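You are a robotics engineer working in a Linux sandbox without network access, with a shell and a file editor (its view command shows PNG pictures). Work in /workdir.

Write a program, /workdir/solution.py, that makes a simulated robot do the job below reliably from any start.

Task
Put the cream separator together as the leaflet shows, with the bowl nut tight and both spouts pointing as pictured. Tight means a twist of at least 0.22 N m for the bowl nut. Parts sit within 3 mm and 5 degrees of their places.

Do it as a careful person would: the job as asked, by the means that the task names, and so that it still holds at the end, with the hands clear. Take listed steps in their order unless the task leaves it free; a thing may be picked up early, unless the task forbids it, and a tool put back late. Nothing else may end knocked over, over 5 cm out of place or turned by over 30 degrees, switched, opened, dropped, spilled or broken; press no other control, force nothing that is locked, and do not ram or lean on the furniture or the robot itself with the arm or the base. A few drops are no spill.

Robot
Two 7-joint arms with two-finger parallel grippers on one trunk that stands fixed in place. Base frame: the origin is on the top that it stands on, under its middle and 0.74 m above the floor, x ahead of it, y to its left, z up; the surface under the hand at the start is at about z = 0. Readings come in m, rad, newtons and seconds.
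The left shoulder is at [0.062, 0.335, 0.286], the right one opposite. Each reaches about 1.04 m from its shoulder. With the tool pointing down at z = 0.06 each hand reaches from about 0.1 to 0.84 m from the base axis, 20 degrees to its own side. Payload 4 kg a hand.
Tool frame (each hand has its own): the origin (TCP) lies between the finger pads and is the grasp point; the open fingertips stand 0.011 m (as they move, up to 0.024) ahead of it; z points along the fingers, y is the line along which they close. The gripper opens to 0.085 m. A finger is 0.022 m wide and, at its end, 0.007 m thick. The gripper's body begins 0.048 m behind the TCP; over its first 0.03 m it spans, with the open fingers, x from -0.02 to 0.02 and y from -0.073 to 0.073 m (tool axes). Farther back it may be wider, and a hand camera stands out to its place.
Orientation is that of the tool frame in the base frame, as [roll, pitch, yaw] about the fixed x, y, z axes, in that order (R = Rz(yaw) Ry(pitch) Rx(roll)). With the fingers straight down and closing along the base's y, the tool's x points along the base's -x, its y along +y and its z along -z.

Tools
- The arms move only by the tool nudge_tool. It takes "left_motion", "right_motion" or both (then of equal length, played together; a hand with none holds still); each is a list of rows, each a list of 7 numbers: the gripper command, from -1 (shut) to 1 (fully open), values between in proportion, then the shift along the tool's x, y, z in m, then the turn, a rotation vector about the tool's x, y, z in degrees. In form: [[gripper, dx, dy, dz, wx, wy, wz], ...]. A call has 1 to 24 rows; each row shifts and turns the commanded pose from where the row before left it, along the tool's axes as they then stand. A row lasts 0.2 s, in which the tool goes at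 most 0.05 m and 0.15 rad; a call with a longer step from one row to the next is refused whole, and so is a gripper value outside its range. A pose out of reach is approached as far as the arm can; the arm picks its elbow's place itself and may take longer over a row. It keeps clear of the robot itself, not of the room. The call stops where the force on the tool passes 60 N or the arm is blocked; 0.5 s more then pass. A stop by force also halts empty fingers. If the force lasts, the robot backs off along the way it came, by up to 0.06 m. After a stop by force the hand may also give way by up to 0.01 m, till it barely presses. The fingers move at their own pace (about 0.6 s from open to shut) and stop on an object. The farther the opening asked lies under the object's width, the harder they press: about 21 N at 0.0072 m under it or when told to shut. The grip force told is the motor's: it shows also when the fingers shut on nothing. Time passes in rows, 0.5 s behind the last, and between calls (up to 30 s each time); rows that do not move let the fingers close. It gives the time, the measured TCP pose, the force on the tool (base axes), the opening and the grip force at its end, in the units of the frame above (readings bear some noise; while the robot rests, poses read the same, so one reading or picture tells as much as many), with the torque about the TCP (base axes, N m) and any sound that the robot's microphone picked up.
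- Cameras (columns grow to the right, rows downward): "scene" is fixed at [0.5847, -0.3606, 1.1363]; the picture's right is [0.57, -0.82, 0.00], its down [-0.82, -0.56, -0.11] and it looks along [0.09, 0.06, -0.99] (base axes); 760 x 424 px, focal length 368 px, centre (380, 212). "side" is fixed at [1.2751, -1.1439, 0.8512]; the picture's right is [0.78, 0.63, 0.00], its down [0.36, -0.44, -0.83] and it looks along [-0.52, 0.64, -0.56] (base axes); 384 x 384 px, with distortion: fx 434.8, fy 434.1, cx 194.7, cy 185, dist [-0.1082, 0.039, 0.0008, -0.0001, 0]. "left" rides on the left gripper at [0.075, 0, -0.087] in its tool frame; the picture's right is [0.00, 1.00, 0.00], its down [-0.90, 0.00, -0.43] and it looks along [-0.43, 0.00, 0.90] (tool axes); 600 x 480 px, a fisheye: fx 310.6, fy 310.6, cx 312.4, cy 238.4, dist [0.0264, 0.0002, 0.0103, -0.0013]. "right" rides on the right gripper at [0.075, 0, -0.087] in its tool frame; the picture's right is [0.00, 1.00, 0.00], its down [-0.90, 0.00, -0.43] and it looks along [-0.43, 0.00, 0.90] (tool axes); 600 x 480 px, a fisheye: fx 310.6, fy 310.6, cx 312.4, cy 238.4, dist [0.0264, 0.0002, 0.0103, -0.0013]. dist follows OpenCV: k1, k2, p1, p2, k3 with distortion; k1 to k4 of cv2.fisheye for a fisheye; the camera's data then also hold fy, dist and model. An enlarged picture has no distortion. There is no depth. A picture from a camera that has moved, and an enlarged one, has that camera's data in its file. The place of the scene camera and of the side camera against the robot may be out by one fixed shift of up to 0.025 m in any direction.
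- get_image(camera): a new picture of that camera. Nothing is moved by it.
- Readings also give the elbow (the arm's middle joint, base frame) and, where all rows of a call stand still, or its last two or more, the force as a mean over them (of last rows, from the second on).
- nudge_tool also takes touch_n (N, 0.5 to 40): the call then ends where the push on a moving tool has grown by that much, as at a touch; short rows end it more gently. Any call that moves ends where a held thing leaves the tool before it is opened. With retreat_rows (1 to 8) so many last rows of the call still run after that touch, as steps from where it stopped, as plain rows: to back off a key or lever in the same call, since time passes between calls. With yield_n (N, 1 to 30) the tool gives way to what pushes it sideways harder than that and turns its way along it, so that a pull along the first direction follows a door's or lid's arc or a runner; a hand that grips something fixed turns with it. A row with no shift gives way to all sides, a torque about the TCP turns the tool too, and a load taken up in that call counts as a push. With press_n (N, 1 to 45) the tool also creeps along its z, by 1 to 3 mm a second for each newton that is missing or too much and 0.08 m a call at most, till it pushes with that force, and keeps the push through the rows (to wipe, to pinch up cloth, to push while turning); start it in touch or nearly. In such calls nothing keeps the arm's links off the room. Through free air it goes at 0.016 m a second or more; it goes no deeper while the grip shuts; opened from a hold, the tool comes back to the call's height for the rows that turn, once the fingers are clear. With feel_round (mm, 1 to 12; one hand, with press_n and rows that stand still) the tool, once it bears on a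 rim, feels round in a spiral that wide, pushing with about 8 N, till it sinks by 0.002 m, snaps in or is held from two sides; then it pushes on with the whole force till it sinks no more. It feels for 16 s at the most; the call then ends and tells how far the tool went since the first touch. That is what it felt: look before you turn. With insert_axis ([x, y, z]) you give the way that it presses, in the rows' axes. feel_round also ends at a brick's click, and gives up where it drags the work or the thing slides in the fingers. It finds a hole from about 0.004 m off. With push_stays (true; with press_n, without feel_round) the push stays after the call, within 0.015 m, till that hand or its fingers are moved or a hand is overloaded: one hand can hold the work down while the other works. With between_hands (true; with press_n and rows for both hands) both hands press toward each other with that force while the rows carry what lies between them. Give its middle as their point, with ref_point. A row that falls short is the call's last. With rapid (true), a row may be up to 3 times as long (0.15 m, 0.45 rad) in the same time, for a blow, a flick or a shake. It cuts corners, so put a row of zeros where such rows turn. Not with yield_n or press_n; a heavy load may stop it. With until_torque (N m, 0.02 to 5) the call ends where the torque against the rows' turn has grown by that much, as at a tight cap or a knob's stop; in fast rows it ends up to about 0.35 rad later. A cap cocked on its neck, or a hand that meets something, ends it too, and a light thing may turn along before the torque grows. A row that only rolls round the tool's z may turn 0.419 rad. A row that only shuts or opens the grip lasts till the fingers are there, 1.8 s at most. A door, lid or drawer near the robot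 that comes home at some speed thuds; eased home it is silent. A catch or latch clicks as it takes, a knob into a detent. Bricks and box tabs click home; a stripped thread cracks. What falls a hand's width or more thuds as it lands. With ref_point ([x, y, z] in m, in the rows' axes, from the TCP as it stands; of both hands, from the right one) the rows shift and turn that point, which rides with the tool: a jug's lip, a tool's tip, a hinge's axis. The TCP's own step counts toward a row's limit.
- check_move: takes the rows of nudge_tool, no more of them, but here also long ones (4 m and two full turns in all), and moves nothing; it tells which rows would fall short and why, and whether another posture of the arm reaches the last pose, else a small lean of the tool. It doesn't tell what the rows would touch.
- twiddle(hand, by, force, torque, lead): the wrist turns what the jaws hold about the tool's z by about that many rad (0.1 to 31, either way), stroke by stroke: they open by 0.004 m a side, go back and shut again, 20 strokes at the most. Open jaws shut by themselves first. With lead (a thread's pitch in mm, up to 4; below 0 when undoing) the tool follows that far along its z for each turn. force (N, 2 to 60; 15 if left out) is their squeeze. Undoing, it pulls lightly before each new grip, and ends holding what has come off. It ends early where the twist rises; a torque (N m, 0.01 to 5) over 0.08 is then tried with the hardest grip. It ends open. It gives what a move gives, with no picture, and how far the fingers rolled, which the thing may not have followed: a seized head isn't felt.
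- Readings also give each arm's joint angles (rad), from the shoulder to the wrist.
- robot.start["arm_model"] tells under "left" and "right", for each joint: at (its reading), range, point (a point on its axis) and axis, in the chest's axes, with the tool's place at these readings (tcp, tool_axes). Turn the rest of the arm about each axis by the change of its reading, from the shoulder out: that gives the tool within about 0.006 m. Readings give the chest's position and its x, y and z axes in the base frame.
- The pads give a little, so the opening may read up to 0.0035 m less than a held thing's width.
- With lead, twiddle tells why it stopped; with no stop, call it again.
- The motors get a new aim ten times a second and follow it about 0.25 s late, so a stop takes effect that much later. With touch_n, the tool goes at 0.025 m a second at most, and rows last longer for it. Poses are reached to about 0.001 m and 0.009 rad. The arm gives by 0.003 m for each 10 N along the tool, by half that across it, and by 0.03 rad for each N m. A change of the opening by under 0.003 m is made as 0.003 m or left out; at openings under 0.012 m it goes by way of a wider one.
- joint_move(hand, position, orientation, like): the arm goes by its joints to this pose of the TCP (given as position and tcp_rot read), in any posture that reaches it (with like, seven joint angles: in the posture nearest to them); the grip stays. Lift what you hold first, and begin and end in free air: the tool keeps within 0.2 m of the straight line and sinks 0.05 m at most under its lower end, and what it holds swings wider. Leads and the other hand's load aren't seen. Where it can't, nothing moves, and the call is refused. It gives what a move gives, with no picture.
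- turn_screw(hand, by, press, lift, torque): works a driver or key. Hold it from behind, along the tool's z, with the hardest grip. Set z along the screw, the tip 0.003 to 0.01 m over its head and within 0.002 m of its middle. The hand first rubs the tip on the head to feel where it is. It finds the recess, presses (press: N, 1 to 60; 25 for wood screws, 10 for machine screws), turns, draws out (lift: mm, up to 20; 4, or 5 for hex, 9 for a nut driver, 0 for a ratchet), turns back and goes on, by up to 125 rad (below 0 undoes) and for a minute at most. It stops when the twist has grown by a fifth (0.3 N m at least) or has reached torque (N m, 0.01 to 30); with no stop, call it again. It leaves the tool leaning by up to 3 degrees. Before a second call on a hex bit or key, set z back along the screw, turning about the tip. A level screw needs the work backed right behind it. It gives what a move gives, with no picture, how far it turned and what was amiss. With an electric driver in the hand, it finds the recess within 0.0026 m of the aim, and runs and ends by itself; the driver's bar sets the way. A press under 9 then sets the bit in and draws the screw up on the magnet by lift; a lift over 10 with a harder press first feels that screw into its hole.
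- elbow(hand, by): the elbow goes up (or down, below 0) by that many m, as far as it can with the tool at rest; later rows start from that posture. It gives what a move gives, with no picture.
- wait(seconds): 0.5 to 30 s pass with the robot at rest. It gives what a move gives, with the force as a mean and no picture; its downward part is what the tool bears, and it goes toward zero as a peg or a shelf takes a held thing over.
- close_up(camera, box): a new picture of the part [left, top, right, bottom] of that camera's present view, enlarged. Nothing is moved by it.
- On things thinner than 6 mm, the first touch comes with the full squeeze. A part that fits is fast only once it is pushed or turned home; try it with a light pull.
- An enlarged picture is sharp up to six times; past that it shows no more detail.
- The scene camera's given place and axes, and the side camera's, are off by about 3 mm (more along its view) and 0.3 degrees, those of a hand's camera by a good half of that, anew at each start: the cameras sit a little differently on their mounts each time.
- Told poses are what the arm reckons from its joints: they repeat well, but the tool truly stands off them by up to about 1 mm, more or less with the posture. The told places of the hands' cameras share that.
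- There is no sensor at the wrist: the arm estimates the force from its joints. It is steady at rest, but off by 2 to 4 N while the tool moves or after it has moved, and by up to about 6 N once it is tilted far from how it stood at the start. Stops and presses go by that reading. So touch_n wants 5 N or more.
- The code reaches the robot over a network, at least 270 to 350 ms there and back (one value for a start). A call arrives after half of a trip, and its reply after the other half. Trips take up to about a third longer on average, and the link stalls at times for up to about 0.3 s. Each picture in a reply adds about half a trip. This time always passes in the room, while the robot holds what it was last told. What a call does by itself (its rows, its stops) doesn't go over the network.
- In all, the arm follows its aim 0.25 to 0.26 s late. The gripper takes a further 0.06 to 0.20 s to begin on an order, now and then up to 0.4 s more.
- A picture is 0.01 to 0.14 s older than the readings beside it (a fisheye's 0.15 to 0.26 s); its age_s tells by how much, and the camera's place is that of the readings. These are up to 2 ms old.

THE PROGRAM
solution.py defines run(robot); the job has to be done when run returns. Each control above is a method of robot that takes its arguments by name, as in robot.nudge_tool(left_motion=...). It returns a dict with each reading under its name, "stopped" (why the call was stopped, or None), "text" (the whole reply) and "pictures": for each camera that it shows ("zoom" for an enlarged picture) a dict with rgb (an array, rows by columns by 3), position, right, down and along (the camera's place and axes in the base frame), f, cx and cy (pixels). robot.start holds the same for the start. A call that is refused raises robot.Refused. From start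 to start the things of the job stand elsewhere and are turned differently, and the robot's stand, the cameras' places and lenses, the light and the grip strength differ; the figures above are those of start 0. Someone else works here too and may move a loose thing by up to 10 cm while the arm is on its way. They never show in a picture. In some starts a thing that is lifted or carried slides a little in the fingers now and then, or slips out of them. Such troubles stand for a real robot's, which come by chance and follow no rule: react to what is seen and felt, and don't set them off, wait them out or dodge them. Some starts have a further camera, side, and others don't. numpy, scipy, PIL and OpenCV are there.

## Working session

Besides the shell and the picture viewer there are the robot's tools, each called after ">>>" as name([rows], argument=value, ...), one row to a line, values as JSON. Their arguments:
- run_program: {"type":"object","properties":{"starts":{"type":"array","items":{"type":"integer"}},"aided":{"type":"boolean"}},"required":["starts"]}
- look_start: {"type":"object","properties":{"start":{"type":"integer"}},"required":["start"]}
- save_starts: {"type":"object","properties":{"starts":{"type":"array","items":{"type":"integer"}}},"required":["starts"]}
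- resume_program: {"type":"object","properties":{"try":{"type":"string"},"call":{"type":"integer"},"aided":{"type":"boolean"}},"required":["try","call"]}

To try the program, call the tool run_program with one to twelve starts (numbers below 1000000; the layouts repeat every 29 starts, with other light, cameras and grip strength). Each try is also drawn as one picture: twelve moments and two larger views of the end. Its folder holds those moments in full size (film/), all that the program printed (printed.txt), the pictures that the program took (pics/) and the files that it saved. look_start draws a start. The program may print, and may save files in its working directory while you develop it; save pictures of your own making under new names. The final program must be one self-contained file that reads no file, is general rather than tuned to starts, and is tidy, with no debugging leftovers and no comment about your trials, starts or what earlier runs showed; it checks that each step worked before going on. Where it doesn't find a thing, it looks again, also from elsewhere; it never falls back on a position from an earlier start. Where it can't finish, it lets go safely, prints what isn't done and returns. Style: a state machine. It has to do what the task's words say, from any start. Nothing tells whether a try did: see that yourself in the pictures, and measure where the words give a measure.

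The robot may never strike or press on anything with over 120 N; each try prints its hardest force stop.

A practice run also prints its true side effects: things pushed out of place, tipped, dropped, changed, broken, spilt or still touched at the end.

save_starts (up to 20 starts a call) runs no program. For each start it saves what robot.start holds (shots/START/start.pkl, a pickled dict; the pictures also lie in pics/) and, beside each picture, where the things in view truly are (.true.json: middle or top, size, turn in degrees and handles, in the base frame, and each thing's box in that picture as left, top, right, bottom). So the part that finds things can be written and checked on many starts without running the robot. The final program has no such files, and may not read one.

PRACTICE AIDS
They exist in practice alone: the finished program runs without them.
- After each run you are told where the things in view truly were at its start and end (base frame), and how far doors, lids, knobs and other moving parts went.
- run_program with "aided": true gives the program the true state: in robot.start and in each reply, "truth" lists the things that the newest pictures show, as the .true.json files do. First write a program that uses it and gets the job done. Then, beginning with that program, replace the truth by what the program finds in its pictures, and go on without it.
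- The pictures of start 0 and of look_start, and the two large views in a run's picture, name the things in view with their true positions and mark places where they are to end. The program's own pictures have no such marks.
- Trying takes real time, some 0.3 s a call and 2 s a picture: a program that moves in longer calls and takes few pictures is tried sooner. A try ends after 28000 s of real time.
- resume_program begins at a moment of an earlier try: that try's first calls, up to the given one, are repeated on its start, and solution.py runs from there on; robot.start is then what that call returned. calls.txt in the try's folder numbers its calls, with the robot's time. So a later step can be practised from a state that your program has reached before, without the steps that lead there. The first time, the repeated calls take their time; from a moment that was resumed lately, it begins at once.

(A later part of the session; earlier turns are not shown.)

>>> run_program(starts=[0,3,6,8,9,11,14,15,17,25,26,28])

```text
start 0: the program ran to its end; ended at 399 s after 197 calls; force stops 0; side effects: none; picture: runs/027_start0/film.png
truly, at the start (base frame, m): separator stand middle [0.506, -0.191, 0.048], turned 92.0 degrees; bowl bottom middle [0.499, -0.408, 0.054], turned 86.0 degrees; bowl gasket middle [0.674, -0.342, 0.024], turned 86.0 degrees; milk distributor middle [0.494, -0.486, 0.032], turned 86.0 degrees; cone disc middle [0.573, -0.57, 0.029], turned 86.0 degrees; cone disc middle [0.568, -0.648, 0.029], turned 86.0 degrees; cone disc middle [0.579, -0.492, 0.029], turned 86.0 degrees; cone disc middle [0.653, -0.654, 0.029], turned 86.0 degrees; cone disc middle [0.658, -0.576, 0.029], turned 86.0 degrees; cone disc middle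 [0.664, -0.498, 0.029], turned 86.0 degrees; copper top disc middle [0.584, -0.414, 0.035], turned 86.0 degrees; bowl hood middle [0.489, -0.564, 0.039], turned 86.0 degrees; skim milk spout middle [0.625, 0.006, 0.033], turned 136.0 degrees; cream spout middle [0.649, 0.17, 0.04], turned -97.0 degrees; float chamber middle [0.447, -0.005, 0.028], turned 88.0 degrees; milk float middle [0.669, -0.42, 0.022], turned 86.0 degrees
truly, at the end (base frame, m): separator stand middle [0.506, -0.191, 0.048], turned 92.0 degrees; bowl bottom middle [0.549, -0.19, 0.12], turned 87.0 degrees; bowl gasket middle [0.674, -0.342, 0.024], turned 86.0 degrees; milk distributor middle [0.494, -0.486, 0.032], turned 86.0 degrees; cone disc middle [0.573, -0.57, 0.029], turned 86.0 degrees; cone disc middle [0.568, -0.648, 0.029], turned 86.0 degrees; cone disc middle [0.579, -0.492, 0.029], turned 86.0 degrees; cone disc middle [0.653, -0.654, 0.029], turned 86.0 degrees; cone disc middle [0.658, -0.576, 0.029], turned 86.0 degrees; cone disc middle [0.664, -0.498, 0.029], turned 86.0 degrees; copper top disc middle [0.584, -0.414, 0.035], turned 86.0 degrees; bowl hood middle [0.489, -0.564, 0.039], turned 86.0 degrees; skim milk spout middle [0.564, -0.209, 0.097], turned -53.0 degrees; cream spout middle [0.563, -0.168, 0.142], turned 56.0 degrees; float chamber middle [0.549, -0.19, 0.182], turned 88.0 degrees; milk float middle [0.549, -0.189, 0.187], turned 86.0 degrees
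The separator is assembled.

start 3: the program ran to its end; ended at 407 s after 202 calls; force stops 0; side effects: none; picture: runs/027_start3/film.png
truly, at the start (base frame, m): separator stand middle [0.509, -0.191, 0.048], turned 92.0 degrees; bowl bottom middle [0.495, -0.412, 0.054], turned 90.0 degrees; bowl gasket middle [0.665, -0.334, 0.024], turned 90.0 degrees; milk distributor middle [0.495, -0.49, 0.032], turned 90.0 degrees; cone disc middle [0.58, -0.568, 0.029], turned 90.0 degrees; cone disc middle [0.58, -0.646, 0.029], turned 90.0 degrees; cone disc middle [0.58, -0.49, 0.029], turned 90.0 degrees; cone disc middle [0.665, -0.646, 0.029], turned 90.0 degrees; cone disc middle [0.665, -0.568, 0.029], turned 90.0 degrees; cone disc middle [0.665, -0.49, 0.029], turned 90.0 degrees; copper top disc middle [0.58, -0.412, 0.035], turned 90.0 degrees; bowl hood middle [0.495, -0.568, 0.039], turned 90.0 degrees; skim milk spout middle [0.634, 0.001, 0.033], turned 138.0 degrees; cream spout middle [0.653, 0.165, 0.04], turned -95.0 degrees; float chamber middle [0.457, -0.015, 0.028], turned 90.0 degrees; milk float middle [0.665, -0.412, 0.022], turned 90.0 degrees
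truly, at the end (base frame, m): separator stand middle [0.509, -0.191, 0.048], turned 92.0 degrees; bowl bottom middle [0.552, -0.189, 0.12], turned 95.0 degrees; bowl gasket middle [0.665, -0.334, 0.024], turned 90.0 degrees; milk distributor middle [0.495, -0.49, 0.032], turned 90.0 degrees; cone disc middle [0.58, -0.568, 0.029], turned 90.0 degrees; cone disc middle [0.58, -0.646, 0.029], turned 90.0 degrees; cone disc middle [0.58, -0.49, 0.029], turned 90.0 degrees; cone disc middle [0.665, -0.646, 0.029], turned 90.0 degrees; cone disc middle [0.665, -0.568, 0.029], turned 90.0 degrees; cone disc middle [0.665, -0.49, 0.029], turned 90.0 degrees; copper top disc middle [0.58, -0.412, 0.035], turned 90.0 degrees; bowl hood middle [0.495, -0.568, 0.039], turned 90.0 degrees; skim milk spout middle [0.567, -0.209, 0.097], turned -52.0 degrees; cream spout middle [0.566, -0.168, 0.142], turned 59.0 degrees; float chamber middle [0.553, -0.19, 0.182], turned 90.0 degrees; milk float middle [0.553, -0.19, 0.187], turned 91.0 degrees
The separator is assembled.

start 6: the program ran to its end; ended at 420 s after 203 calls; force stops 0; side effects: none; picture: runs/027_start6/film.png
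truly, at the start (base frame, m): separator stand middle [0.5, -0.19, 0.048], turned 90.0 degrees; bowl bottom middle [0.505, -0.414, 0.054], turned 88.0 degrees; bowl gasket middle [0.678, -0.342, 0.024], turned 88.0 degrees; milk distributor middle [0.503, -0.492, 0.032], turned 88.0 degrees; cone disc middle [0.585, -0.572, 0.029], turned 88.0 degrees; cone disc middle [0.582, -0.65, 0.029], turned 88.0 degrees; cone disc middle [0.588, -0.495, 0.029], turned 88.0 degrees; cone disc middle [0.667, -0.653, 0.029], turned 88.0 degrees; cone disc middle [0.67, -0.575, 0.029], turned 88.0 degrees; cone disc middle [0.673, -0.497, 0.029], turned 88.0 degrees; copper top disc middle [0.59, -0.417, 0.035], turned 88.0 degrees; bowl hood middle [0.5, -0.57, 0.039], turned 88.0 degrees; skim milk spout middle [0.625, 0.0, 0.033], turned 137.0 degrees; cream spout middle [0.646, 0.164, 0.04], turned -96.0 degrees; float chamber middle [0.447, -0.014, 0.028], turned 89.0 degrees; milk float middle [0.675, -0.419, 0.022], turned 88.0 degrees
truly, at the end (base frame, m): separator stand middle [0.5, -0.19, 0.048], turned 90.0 degrees; bowl bottom middle [0.543, -0.19, 0.12], turned 90.0 degrees; bowl gasket middle [0.678, -0.342, 0.024], turned 88.0 degrees; milk distributor middle [0.503, -0.492, 0.032], turned 88.0 degrees; cone disc middle [0.585, -0.572, 0.029], turned 88.0 degrees; cone disc middle [0.582, -0.65, 0.029], turned 88.0 degrees; cone disc middle [0.588, -0.495, 0.029], turned 88.0 degrees; cone disc middle [0.667, -0.653, 0.029], turned 88.0 degrees; cone disc middle [0.67, -0.575, 0.029], turned 88.0 degrees; cone disc middle [0.673, -0.497, 0.029], turned 88.0 degrees; copper top disc middle [0.59, -0.417, 0.035], turned 88.0 degrees; bowl hood middle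 [0.5, -0.57, 0.039], turned 88.0 degrees; skim milk spout middle [0.558, -0.21, 0.097], turned -55.0 degrees; cream spout middle [0.557, -0.169, 0.142], turned 55.0 degrees; float chamber middle [0.543, -0.189, 0.182], turned 90.0 degrees; milk float middle [0.542, -0.19, 0.187], turned 87.0 degrees
The separator is assembled.

start 8: the program ran to its end; ended at 396 s after 194 calls; force stops 0; side effects: none; picture: runs/027_start8/film.png
truly, at the start (base frame, m): separator stand middle [0.5, -0.19, 0.048], turned 90.0 degrees; bowl bottom middle [0.486, -0.411, 0.054], turned 92.0 degrees; bowl gasket middle [0.653, -0.326, 0.024], turned 92.0 degrees; milk distributor middle [0.489, -0.488, 0.032], turned 92.0 degrees; cone disc middle [0.577, -0.563, 0.029], turned 92.0 degrees; cone disc middle [0.581, -0.641, 0.029], turned 92.0 degrees; cone disc middle [0.574, -0.485, 0.029], turned 92.0 degrees; cone disc middle [0.666, -0.637, 0.029], turned 92.0 degrees; cone disc middle [0.662, -0.559, 0.029], turned 92.0 degrees; cone disc middle [0.659, -0.482, 0.029], turned 92.0 degrees; copper top disc middle [0.571, -0.407, 0.035], turned 92.0 degrees; bowl hood middle [0.492, -0.566, 0.039], turned 92.0 degrees; skim milk spout middle [0.642, 0.008, 0.033], turned 143.0 degrees; cream spout middle [0.645, 0.174, 0.04], turned -90.0 degrees; float chamber middle [0.466, -0.025, 0.028], turned 95.0 degrees; milk float middle [0.656, -0.404, 0.022], turned 92.0 degrees
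truly, at the end (base frame, m): separator stand middle [0.5, -0.19, 0.048], turned 90.0 degrees; bowl bottom middle [0.543, -0.19, 0.12], turned 91.0 degrees; bowl gasket middle [0.653, -0.326, 0.024], turned 92.0 degrees; milk distributor middle [0.489, -0.488, 0.032], turned 92.0 degrees; cone disc middle [0.577, -0.563, 0.029], turned 92.0 degrees; cone disc middle [0.581, -0.641, 0.029], turned 92.0 degrees; cone disc middle [0.574, -0.485, 0.029], turned 92.0 degrees; cone disc middle [0.666, -0.637, 0.029], turned 92.0 degrees; cone disc middle [0.662, -0.559, 0.029], turned 92.0 degrees; cone disc middle [0.659, -0.482, 0.029], turned 92.0 degrees; copper top disc middle [0.571, -0.407, 0.035], turned 92.0 degrees; bowl hood middle [0.492, -0.566, 0.039], turned 92.0 degrees; skim milk spout middle [0.557, -0.209, 0.097], turned -54.0 degrees; cream spout middle [0.556, -0.169, 0.142], turned 55.0 degrees; float chamber middle [0.543, -0.189, 0.182], turned 95.0 degrees; milk float middle [0.543, -0.189, 0.187], turned 92.0 degrees
The separator is assembled.

start 9: the program ran to its end; ended at 394 s after 195 calls; force stops 0; side effects: none; picture: runs/027_start9/film.png
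truly, at the start (base frame, m): separator stand middle [0.5, -0.19, 0.048], turned 90.0 degrees; bowl bottom middle [0.509, -0.411, 0.054], turned 88.0 degrees; bowl gasket middle [0.682, -0.34, 0.024], turned 88.0 degrees; milk distributor middle [0.506, -0.489, 0.032], turned 88.0 degrees; cone disc middle [0.588, -0.57, 0.029], turned 88.0 degrees; cone disc middle [0.585, -0.648, 0.029], turned 88.0 degrees; cone disc middle [0.591, -0.492, 0.029], turned 88.0 degrees; cone disc middle [0.67, -0.651, 0.029], turned 88.0 degrees; cone disc middle [0.673, -0.574, 0.029], turned 88.0 degrees; cone disc middle [0.676, -0.496, 0.029], turned 88.0 degrees; copper top disc middle [0.594, -0.414, 0.035], turned 88.0 degrees; bowl hood middle [0.503, -0.567, 0.039], turned 88.0 degrees; skim milk spout middle [0.623, -0.003, 0.033], turned 138.0 degrees; cream spout middle [0.643, 0.161, 0.04], turned -95.0 degrees; float chamber middle [0.445, -0.018, 0.028], turned 90.0 degrees; milk float middle [0.679, -0.418, 0.022], turned 88.0 degrees
truly, at the end (base frame, m): separator stand middle [0.5, -0.19, 0.048], turned 90.0 degrees; bowl bottom middle [0.543, -0.19, 0.12], turned 83.0 degrees; bowl gasket middle [0.682, -0.34, 0.024], turned 88.0 degrees; milk distributor middle [0.506, -0.489, 0.032], turned 88.0 degrees; cone disc middle [0.588, -0.57, 0.029], turned 88.0 degrees; cone disc middle [0.585, -0.648, 0.029], turned 88.0 degrees; cone disc middle [0.591, -0.492, 0.029], turned 88.0 degrees; cone disc middle [0.67, -0.651, 0.029], turned 88.0 degrees; cone disc middle [0.673, -0.574, 0.029], turned 88.0 degrees; cone disc middle [0.676, -0.496, 0.029], turned 88.0 degrees; copper top disc middle [0.594, -0.414, 0.035], turned 88.0 degrees; bowl hood middle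 [0.503, -0.567, 0.039], turned 88.0 degrees; skim milk spout middle [0.558, -0.211, 0.097], turned -54.0 degrees; cream spout middle [0.558, -0.17, 0.142], turned 55.0 degrees; float chamber middle [0.545, -0.19, 0.182], turned 90.0 degrees; milk float middle [0.546, -0.19, 0.187], turned 87.0 degrees
The separator is assembled.

start 11: the program ran to its end; ended at 392 s after 195 calls; force stops 0; side effects: none; picture: runs/027_start11/film.png
truly, at the start (base frame, m): separator stand middle [0.507, -0.192, 0.048], turned 89.0 degrees; bowl bottom middle [0.512, -0.407, 0.054], turned 90.0 degrees; bowl gasket middle [0.682, -0.329, 0.024], turned 90.0 degrees; milk distributor middle [0.512, -0.485, 0.032], turned 90.0 degrees; cone disc middle [0.597, -0.563, 0.029], turned 90.0 degrees; cone disc middle [0.597, -0.641, 0.029], turned 90.0 degrees; cone disc middle [0.597, -0.485, 0.029], turned 90.0 degrees; cone disc middle [0.682, -0.641, 0.029], turned 90.0 degrees; cone disc middle [0.682, -0.563, 0.029], turned 90.0 degrees; cone disc middle [0.682, -0.485, 0.029], turned 90.0 degrees; copper top disc middle [0.597, -0.407, 0.035], turned 90.0 degrees; bowl hood middle [0.512, -0.563, 0.039], turned 90.0 degrees; skim milk spout middle [0.617, 0.0, 0.033], turned 143.0 degrees; cream spout middle [0.622, 0.166, 0.04], turned -90.0 degrees; float chamber middle [0.441, -0.03, 0.028], turned 95.0 degrees; milk float middle [0.682, -0.407, 0.022], turned 90.0 degrees
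truly, at the end (base frame, m): separator stand middle [0.507, -0.192, 0.048], turned 89.0 degrees; bowl bottom middle [0.549, -0.192, 0.12], turned 82.0 degrees; bowl gasket middle [0.682, -0.329, 0.024], turned 90.0 degrees; milk distributor middle [0.512, -0.485, 0.032], turned 90.0 degrees; cone disc middle [0.597, -0.563, 0.029], turned 90.0 degrees; cone disc middle [0.597, -0.641, 0.029], turned 90.0 degrees; cone disc middle [0.597, -0.485, 0.029], turned 90.0 degrees; cone disc middle [0.682, -0.641, 0.029], turned 90.0 degrees; cone disc middle [0.682, -0.563, 0.029], turned 90.0 degrees; cone disc middle [0.682, -0.485, 0.029], turned 90.0 degrees; copper top disc middle [0.597, -0.407, 0.035], turned 90.0 degrees; bowl hood middle [0.512, -0.563, 0.039], turned 90.0 degrees; skim milk spout middle [0.564, -0.213, 0.097], turned -56.0 degrees; cream spout middle [0.565, -0.173, 0.142], turned 53.0 degrees; float chamber middle [0.551, -0.194, 0.182], turned 95.0 degrees; milk float middle [0.551, -0.195, 0.187], turned 90.0 degrees
The separator is assembled.

start 14: the program ran to its end; ended at 392 s after 189 calls; force stops 0; side effects: none; picture: runs/027_start14/film.png
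truly, at the start (base frame, m): separator stand middle [0.5, -0.19, 0.048], turned 90.0 degrees; bowl bottom middle [0.503, -0.408, 0.054], turned 84.0 degrees; bowl gasket middle [0.68, -0.347, 0.024], turned 84.0 degrees; milk distributor middle [0.496, -0.485, 0.032], turned 84.0 degrees; cone disc middle [0.572, -0.571, 0.029], turned 84.0 degrees; cone disc middle [0.564, -0.649, 0.029], turned 84.0 degrees; cone disc middle [0.58, -0.494, 0.029], turned 84.0 degrees; cone disc middle [0.649, -0.658, 0.029], turned 84.0 degrees; cone disc middle [0.657, -0.58, 0.029], turned 84.0 degrees; cone disc middle [0.665, -0.502, 0.029], turned 84.0 degrees; copper top disc middle [0.588, -0.416, 0.035], turned 84.0 degrees; bowl hood middle [0.488, -0.563, 0.039], turned 84.0 degrees; skim milk spout middle [0.648, -0.006, 0.033], turned 142.0 degrees; cream spout middle [0.655, 0.16, 0.04], turned -91.0 degrees; float chamber middle [0.472, -0.035, 0.028], turned 94.0 degrees; milk float middle [0.673, -0.425, 0.022], turned 84.0 degrees
truly, at the end (base frame, m): separator stand middle [0.5, -0.19, 0.048], turned 90.0 degrees; bowl bottom middle [0.543, -0.189, 0.12], turned 91.0 degrees; bowl gasket middle [0.68, -0.347, 0.024], turned 84.0 degrees; milk distributor middle [0.496, -0.485, 0.032], turned 84.0 degrees; cone disc middle [0.572, -0.571, 0.029], turned 84.0 degrees; cone disc middle [0.564, -0.649, 0.029], turned 84.0 degrees; cone disc middle [0.58, -0.494, 0.029], turned 84.0 degrees; cone disc middle [0.649, -0.658, 0.029], turned 84.0 degrees; cone disc middle [0.657, -0.58, 0.029], turned 84.0 degrees; cone disc middle [0.665, -0.502, 0.029], turned 84.0 degrees; copper top disc middle [0.588, -0.416, 0.035], turned 84.0 degrees; bowl hood middle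 [0.488, -0.563, 0.039], turned 84.0 degrees; skim milk spout middle [0.558, -0.21, 0.097], turned -55.0 degrees; cream spout middle [0.556, -0.17, 0.142], turned 55.0 degrees; float chamber middle [0.543, -0.189, 0.182], turned 94.0 degrees; milk float middle [0.541, -0.189, 0.187], turned 84.0 degrees
Not done: plug

start 15: the program ran to its end; ended at 144 s after 56 calls; force stops 0; side effects: none; picture: runs/027_start15/film.png
truly, at the start (base frame, m): separator stand middle [0.501, -0.191, 0.048], turned 92.0 degrees; bowl bottom middle [0.512, -0.402, 0.054], turned 87.0 degrees; bowl gasket middle [0.685, -0.332, 0.024], turned 87.0 degrees; milk distributor middle [0.508, -0.48, 0.032], turned 87.0 degrees; cone disc middle [0.589, -0.562, 0.029], turned 87.0 degrees; cone disc middle [0.586, -0.639, 0.029], turned 87.0 degrees; cone disc middle [0.593, -0.484, 0.029], turned 87.0 degrees; cone disc middle [0.67, -0.643, 0.029], turned 87.0 degrees; cone disc middle [0.674, -0.565, 0.029], turned 87.0 degrees; cone disc middle [0.678, -0.488, 0.029], turned 87.0 degrees; copper top disc middle [0.596, -0.406, 0.035], turned 87.0 degrees; bowl hood middle [0.504, -0.558, 0.039], turned 87.0 degrees; skim milk spout middle [0.615, -0.007, 0.033], turned 141.0 degrees; cream spout middle [0.624, 0.159, 0.04], turned -92.0 degrees; float chamber middle [0.439, -0.033, 0.028], turned 93.0 degrees; milk float middle [0.681, -0.41, 0.022], turned 87.0 degrees
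truly, at the end (base frame, m): separator stand middle [0.501, -0.191, 0.048], turned 92.0 degrees; bowl bottom middle [0.514, -0.4, 0.054], turned 79.0 degrees; bowl gasket middle [0.685, -0.332, 0.024], turned 87.0 degrees; milk distributor middle [0.508, -0.48, 0.032], turned 87.0 degrees; cone disc middle [0.589, -0.562, 0.029], turned 87.0 degrees; cone disc middle [0.586, -0.639, 0.029], turned 87.0 degrees; cone disc middle [0.593, -0.484, 0.029], turned 87.0 degrees; cone disc middle [0.67, -0.643, 0.029], turned 87.0 degrees; cone disc middle [0.674, -0.565, 0.029], turned 87.0 degrees; cone disc middle [0.678, -0.488, 0.029], turned 87.0 degrees; copper top disc middle [0.596, -0.406, 0.035], turned 87.0 degrees; bowl hood middle [0.504, -0.558, 0.039], turned 87.0 degrees; skim milk spout middle [0.615, -0.007, 0.033], turned 141.0 degrees; cream spout middle [0.624, 0.159, 0.04], turned -92.0 degrees; float chamber middle [0.439, -0.033, 0.028], turned 93.0 degrees; milk float middle [0.681, -0.41, 0.022], turned 87.0 degrees
Not done: bowl bottom, gasket, distributor, cone disc 1, cone disc 2, cone disc 3, cone disc 4, cone disc 5, cone disc 6, top disc, hood, bowl nut, skim milk spout, cream spout, float chamber, float, tank, plug

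start 17: the program ran to its end; ended at 387 s after 194 calls; force stops 0; side effects: none; picture: runs/027_start17/film.png
truly, at the start (base frame, m): separator stand middle [0.494, -0.189, 0.048], turned 91.0 degrees; bowl bottom middle [0.505, -0.406, 0.054], turned 87.0 degrees; bowl gasket middle [0.678, -0.336, 0.024], turned 87.0 degrees; milk distributor middle [0.501, -0.483, 0.032], turned 87.0 degrees; cone disc middle [0.582, -0.565, 0.029], turned 87.0 degrees; cone disc middle [0.578, -0.643, 0.029], turned 87.0 degrees; cone disc middle [0.586, -0.488, 0.029], turned 87.0 degrees; cone disc middle [0.663, -0.648, 0.029], turned 87.0 degrees; cone disc middle [0.667, -0.57, 0.029], turned 87.0 degrees; cone disc middle [0.671, -0.492, 0.029], turned 87.0 degrees; copper top disc middle [0.589, -0.41, 0.035], turned 87.0 degrees; bowl hood middle [0.497, -0.561, 0.039], turned 87.0 degrees; skim milk spout middle [0.62, 0.007, 0.033], turned 136.0 degrees; cream spout middle [0.643, 0.171, 0.04], turned -97.0 degrees; float chamber middle [0.442, -0.005, 0.028], turned 88.0 degrees; milk float middle [0.674, -0.414, 0.022], turned 87.0 degrees
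truly, at the end (base frame, m): separator stand middle [0.494, -0.189, 0.048], turned 91.0 degrees; bowl bottom middle [0.537, -0.189, 0.12], turned 82.0 degrees; bowl gasket middle [0.678, -0.336, 0.024], turned 87.0 degrees; milk distributor middle [0.501, -0.483, 0.032], turned 87.0 degrees; cone disc middle [0.582, -0.565, 0.029], turned 87.0 degrees; cone disc middle [0.578, -0.643, 0.029], turned 87.0 degrees; cone disc middle [0.586, -0.488, 0.029], turned 87.0 degrees; cone disc middle [0.663, -0.648, 0.029], turned 87.0 degrees; cone disc middle [0.667, -0.57, 0.029], turned 87.0 degrees; cone disc middle [0.671, -0.492, 0.029], turned 87.0 degrees; copper top disc middle [0.589, -0.41, 0.035], turned 87.0 degrees; bowl hood middle [0.497, -0.561, 0.039], turned 87.0 degrees; skim milk spout middle [0.551, -0.208, 0.097], turned -55.0 degrees; cream spout middle [0.551, -0.168, 0.142], turned 55.0 degrees; float chamber middle [0.538, -0.189, 0.182], turned 87.0 degrees; milk float middle [0.538, -0.188, 0.187], turned 87.0 degrees
The separator is assembled.

start 25: the program ran to its end; ended at 419 s after 204 calls; force stops 0; side effects: none; picture: runs/027_start25/film.png
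truly, at the start (base frame, m): separator stand middle [0.498, -0.194, 0.048], turned 89.0 degrees; bowl bottom middle [0.47, -0.411, 0.054], turned 92.0 degrees; bowl gasket middle [0.638, -0.328, 0.024], turned 92.0 degrees; milk distributor middle [0.473, -0.489, 0.032], turned 92.0 degrees; cone disc middle [0.56, -0.565, 0.029], turned 92.0 degrees; cone disc middle [0.563, -0.643, 0.029], turned 92.0 degrees; cone disc middle [0.558, -0.487, 0.029], turned 92.0 degrees; cone disc middle [0.648, -0.64, 0.029], turned 92.0 degrees; cone disc middle [0.645, -0.562, 0.029], turned 92.0 degrees; cone disc middle [0.643, -0.484, 0.029], turned 92.0 degrees; copper top disc middle [0.555, -0.409, 0.035], turned 92.0 degrees; bowl hood middle [0.475, -0.567, 0.039], turned 92.0 degrees; skim milk spout middle [0.626, -0.004, 0.033], turned 141.0 degrees; cream spout middle [0.636, 0.161, 0.04], turned -92.0 degrees; float chamber middle [0.449, -0.029, 0.028], turned 93.0 degrees; milk float middle [0.64, -0.406, 0.022], turned 92.0 degrees
truly, at the end (base frame, m): separator stand middle [0.498, -0.194, 0.048], turned 89.0 degrees; bowl bottom middle [0.541, -0.195, 0.12], turned 81.0 degrees; bowl gasket middle [0.638, -0.328, 0.024], turned 92.0 degrees; milk distributor middle [0.473, -0.489, 0.032], turned 92.0 degrees; cone disc middle [0.56, -0.565, 0.029], turned 92.0 degrees; cone disc middle [0.563, -0.643, 0.029], turned 92.0 degrees; cone disc middle [0.558, -0.487, 0.029], turned 92.0 degrees; cone disc middle [0.648, -0.64, 0.029], turned 92.0 degrees; cone disc middle [0.645, -0.562, 0.029], turned 92.0 degrees; cone disc middle [0.643, -0.484, 0.029], turned 92.0 degrees; copper top disc middle [0.555, -0.409, 0.035], turned 92.0 degrees; bowl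 hood middle [0.474, -0.565, 0.039], turned 92.0 degrees; skim milk spout middle [0.555, -0.216, 0.097], turned -56.0 degrees; cream spout middle [0.555, -0.176, 0.142], turned 53.0 degrees; float chamber middle [0.541, -0.195, 0.182], turned 93.0 degrees; milk float middle [0.54, -0.196, 0.187], turned 92.0 degrees
The separator is assembled.

start 26: the program ran to its end; ended at 418 s after 197 calls; force stops 0; side effects: none; picture: runs/027_start26/film.png
truly, at the start (base frame, m): separator stand middle [0.511, -0.196, 0.048], turned 90.0 degrees; bowl bottom middle [0.484, -0.405, 0.054], turned 87.0 degrees; bowl gasket middle [0.658, -0.335, 0.024], turned 87.0 degrees; milk distributor middle [0.481, -0.483, 0.032], turned 87.0 degrees; cone disc middle [0.562, -0.565, 0.029], turned 87.0 degrees; cone disc middle [0.559, -0.643, 0.029], turned 87.0 degrees; cone disc middle [0.566, -0.487, 0.029], turned 87.0 degrees; cone disc middle [0.644, -0.647, 0.029], turned 87.0 degrees; cone disc middle [0.647, -0.569, 0.029], turned 87.0 degrees; cone disc middle [0.651, -0.491, 0.029], turned 87.0 degrees; copper top disc middle [0.569, -0.409, 0.035], turned 87.0 degrees; bowl hood middle [0.478, -0.561, 0.039], turned 87.0 degrees; skim milk spout middle [0.622, -0.014, 0.033], turned 140.0 degrees; cream spout middle [0.634, 0.152, 0.04], turned -93.0 degrees; float chamber middle [0.445, -0.037, 0.028], turned 92.0 degrees; milk float middle [0.654, -0.413, 0.022], turned 87.0 degrees
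truly, at the end (base frame, m): separator stand middle [0.511, -0.196, 0.048], turned 90.0 degrees; bowl bottom middle [0.553, -0.195, 0.12], turned 84.0 degrees; bowl gasket middle [0.658, -0.335, 0.024], turned 87.0 degrees; milk distributor middle [0.481, -0.483, 0.032], turned 87.0 degrees; cone disc middle [0.562, -0.565, 0.029], turned 87.0 degrees; cone disc middle [0.559, -0.643, 0.029], turned 87.0 degrees; cone disc middle [0.566, -0.487, 0.029], turned 87.0 degrees; cone disc middle [0.644, -0.647, 0.029], turned 87.0 degrees; cone disc middle [0.647, -0.569, 0.029], turned 87.0 degrees; cone disc middle [0.651, -0.491, 0.029], turned 87.0 degrees; copper top disc middle [0.569, -0.409, 0.035], turned 87.0 degrees; bowl hood middle [0.478, -0.561, 0.039], turned 87.0 degrees; skim milk spout middle [0.568, -0.215, 0.097], turned -55.0 degrees; cream spout middle [0.568, -0.174, 0.142], turned 56.0 degrees; float chamber middle [0.555, -0.194, 0.182], turned 94.0 degrees; milk float middle [0.554, -0.193, 0.187], turned 88.0 degrees
The separator is assembled.

start 28: the program ran to its end; ended at 412 s after 210 calls; force stops 0; side effects: none; picture: runs/027_start28/film.png
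truly, at the start (base frame, m): separator stand middle [0.5, -0.19, 0.048], turned 90.0 degrees; bowl bottom middle [0.514, -0.404, 0.054], turned 87.0 degrees; bowl gasket middle [0.688, -0.334, 0.024], turned 87.0 degrees; milk distributor middle [0.511, -0.482, 0.032], turned 87.0 degrees; cone disc middle [0.592, -0.564, 0.029], turned 87.0 degrees; cone disc middle [0.588, -0.642, 0.029], turned 87.0 degrees; cone disc middle [0.596, -0.486, 0.029], turned 87.0 degrees; cone disc middle [0.673, -0.646, 0.029], turned 87.0 degrees; cone disc middle [0.677, -0.568, 0.029], turned 87.0 degrees; cone disc middle [0.681, -0.49, 0.029], turned 87.0 degrees; copper top disc middle [0.599, -0.408, 0.035], turned 87.0 degrees; bowl hood middle [0.507, -0.56, 0.039], turned 87.0 degrees; skim milk spout middle [0.621, 0.002, 0.033], turned 137.0 degrees; cream spout middle [0.642, 0.166, 0.04], turned -96.0 degrees; float chamber middle [0.443, -0.012, 0.028], turned 89.0 degrees; milk float middle [0.684, -0.412, 0.022], turned 87.0 degrees
truly, at the end (base frame, m): separator stand middle [0.5, -0.19, 0.048], turned 90.0 degrees; bowl bottom middle [0.543, -0.19, 0.12], turned 87.0 degrees; bowl gasket middle [0.688, -0.334, 0.024], turned 87.0 degrees; milk distributor middle [0.511, -0.482, 0.032], turned 87.0 degrees; cone disc middle [0.592, -0.564, 0.029], turned 87.0 degrees; cone disc middle [0.588, -0.642, 0.029], turned 87.0 degrees; cone disc middle [0.596, -0.486, 0.029], turned 87.0 degrees; cone disc middle [0.673, -0.646, 0.029], turned 87.0 degrees; cone disc middle [0.677, -0.568, 0.029], turned 87.0 degrees; cone disc middle [0.681, -0.49, 0.029], turned 87.0 degrees; copper top disc middle [0.599, -0.408, 0.035], turned 87.0 degrees; bowl hood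 middle [0.507, -0.555, 0.039], turned 88.0 degrees; skim milk spout middle [0.557, -0.21, 0.097], turned -54.0 degrees; cream spout middle [0.555, -0.169, 0.142], turned 56.0 degrees; float chamber middle [0.541, -0.19, 0.182], turned 88.0 degrees; milk float middle [0.541, -0.189, 0.187], turned 87.0 degrees
The separator is assembled.
```

```bash
cd /workdir; ls; ls runs | tail -20; wc -l src/*.py x/*.py
```

```text
build.py
dev.py
geo1.py
geo2.pkl
geo2.py
geo3.pkl
geo3.py
geo4.py
lg.sh
lib0.py
mock.py
mont.py
mounts.pkl
mountsL.pkl
pics
runs
shots
show.py
solution.py
src
src_old
start0
t1.py
t10.py
t11.py
t12.py
t13.py
t2.py
t3.py
t4.py
t5.py
t6.py
t7.py
t8.py
t9.py
tune.py
v
vis0.py
x
xy1.pkl
019_start1
020_start1
021_start1
022_start1
023_start1
024_start1
025_start1
026_start1
027_start0
027_start11
027_start14
027_start15
027_start17
027_start25
027_start26
027_start28
027_start3
027_start6
027_start8
027_start9
  430 src/a_vision.py
  107 src/b_parts.py
  143 src/c_hand.py
  107 src/d_table.py
  604 src/e_job.py
   44 x/a.py
   86 x/debug.py
   34 x/e1.py
   28 x/e2.py
   18 x/e3.py
   25 x/e4.py
   27 x/e5.py
   24 x/e6.py
   29 x/e7.py
    1 x/stop.py
 1707 total
```

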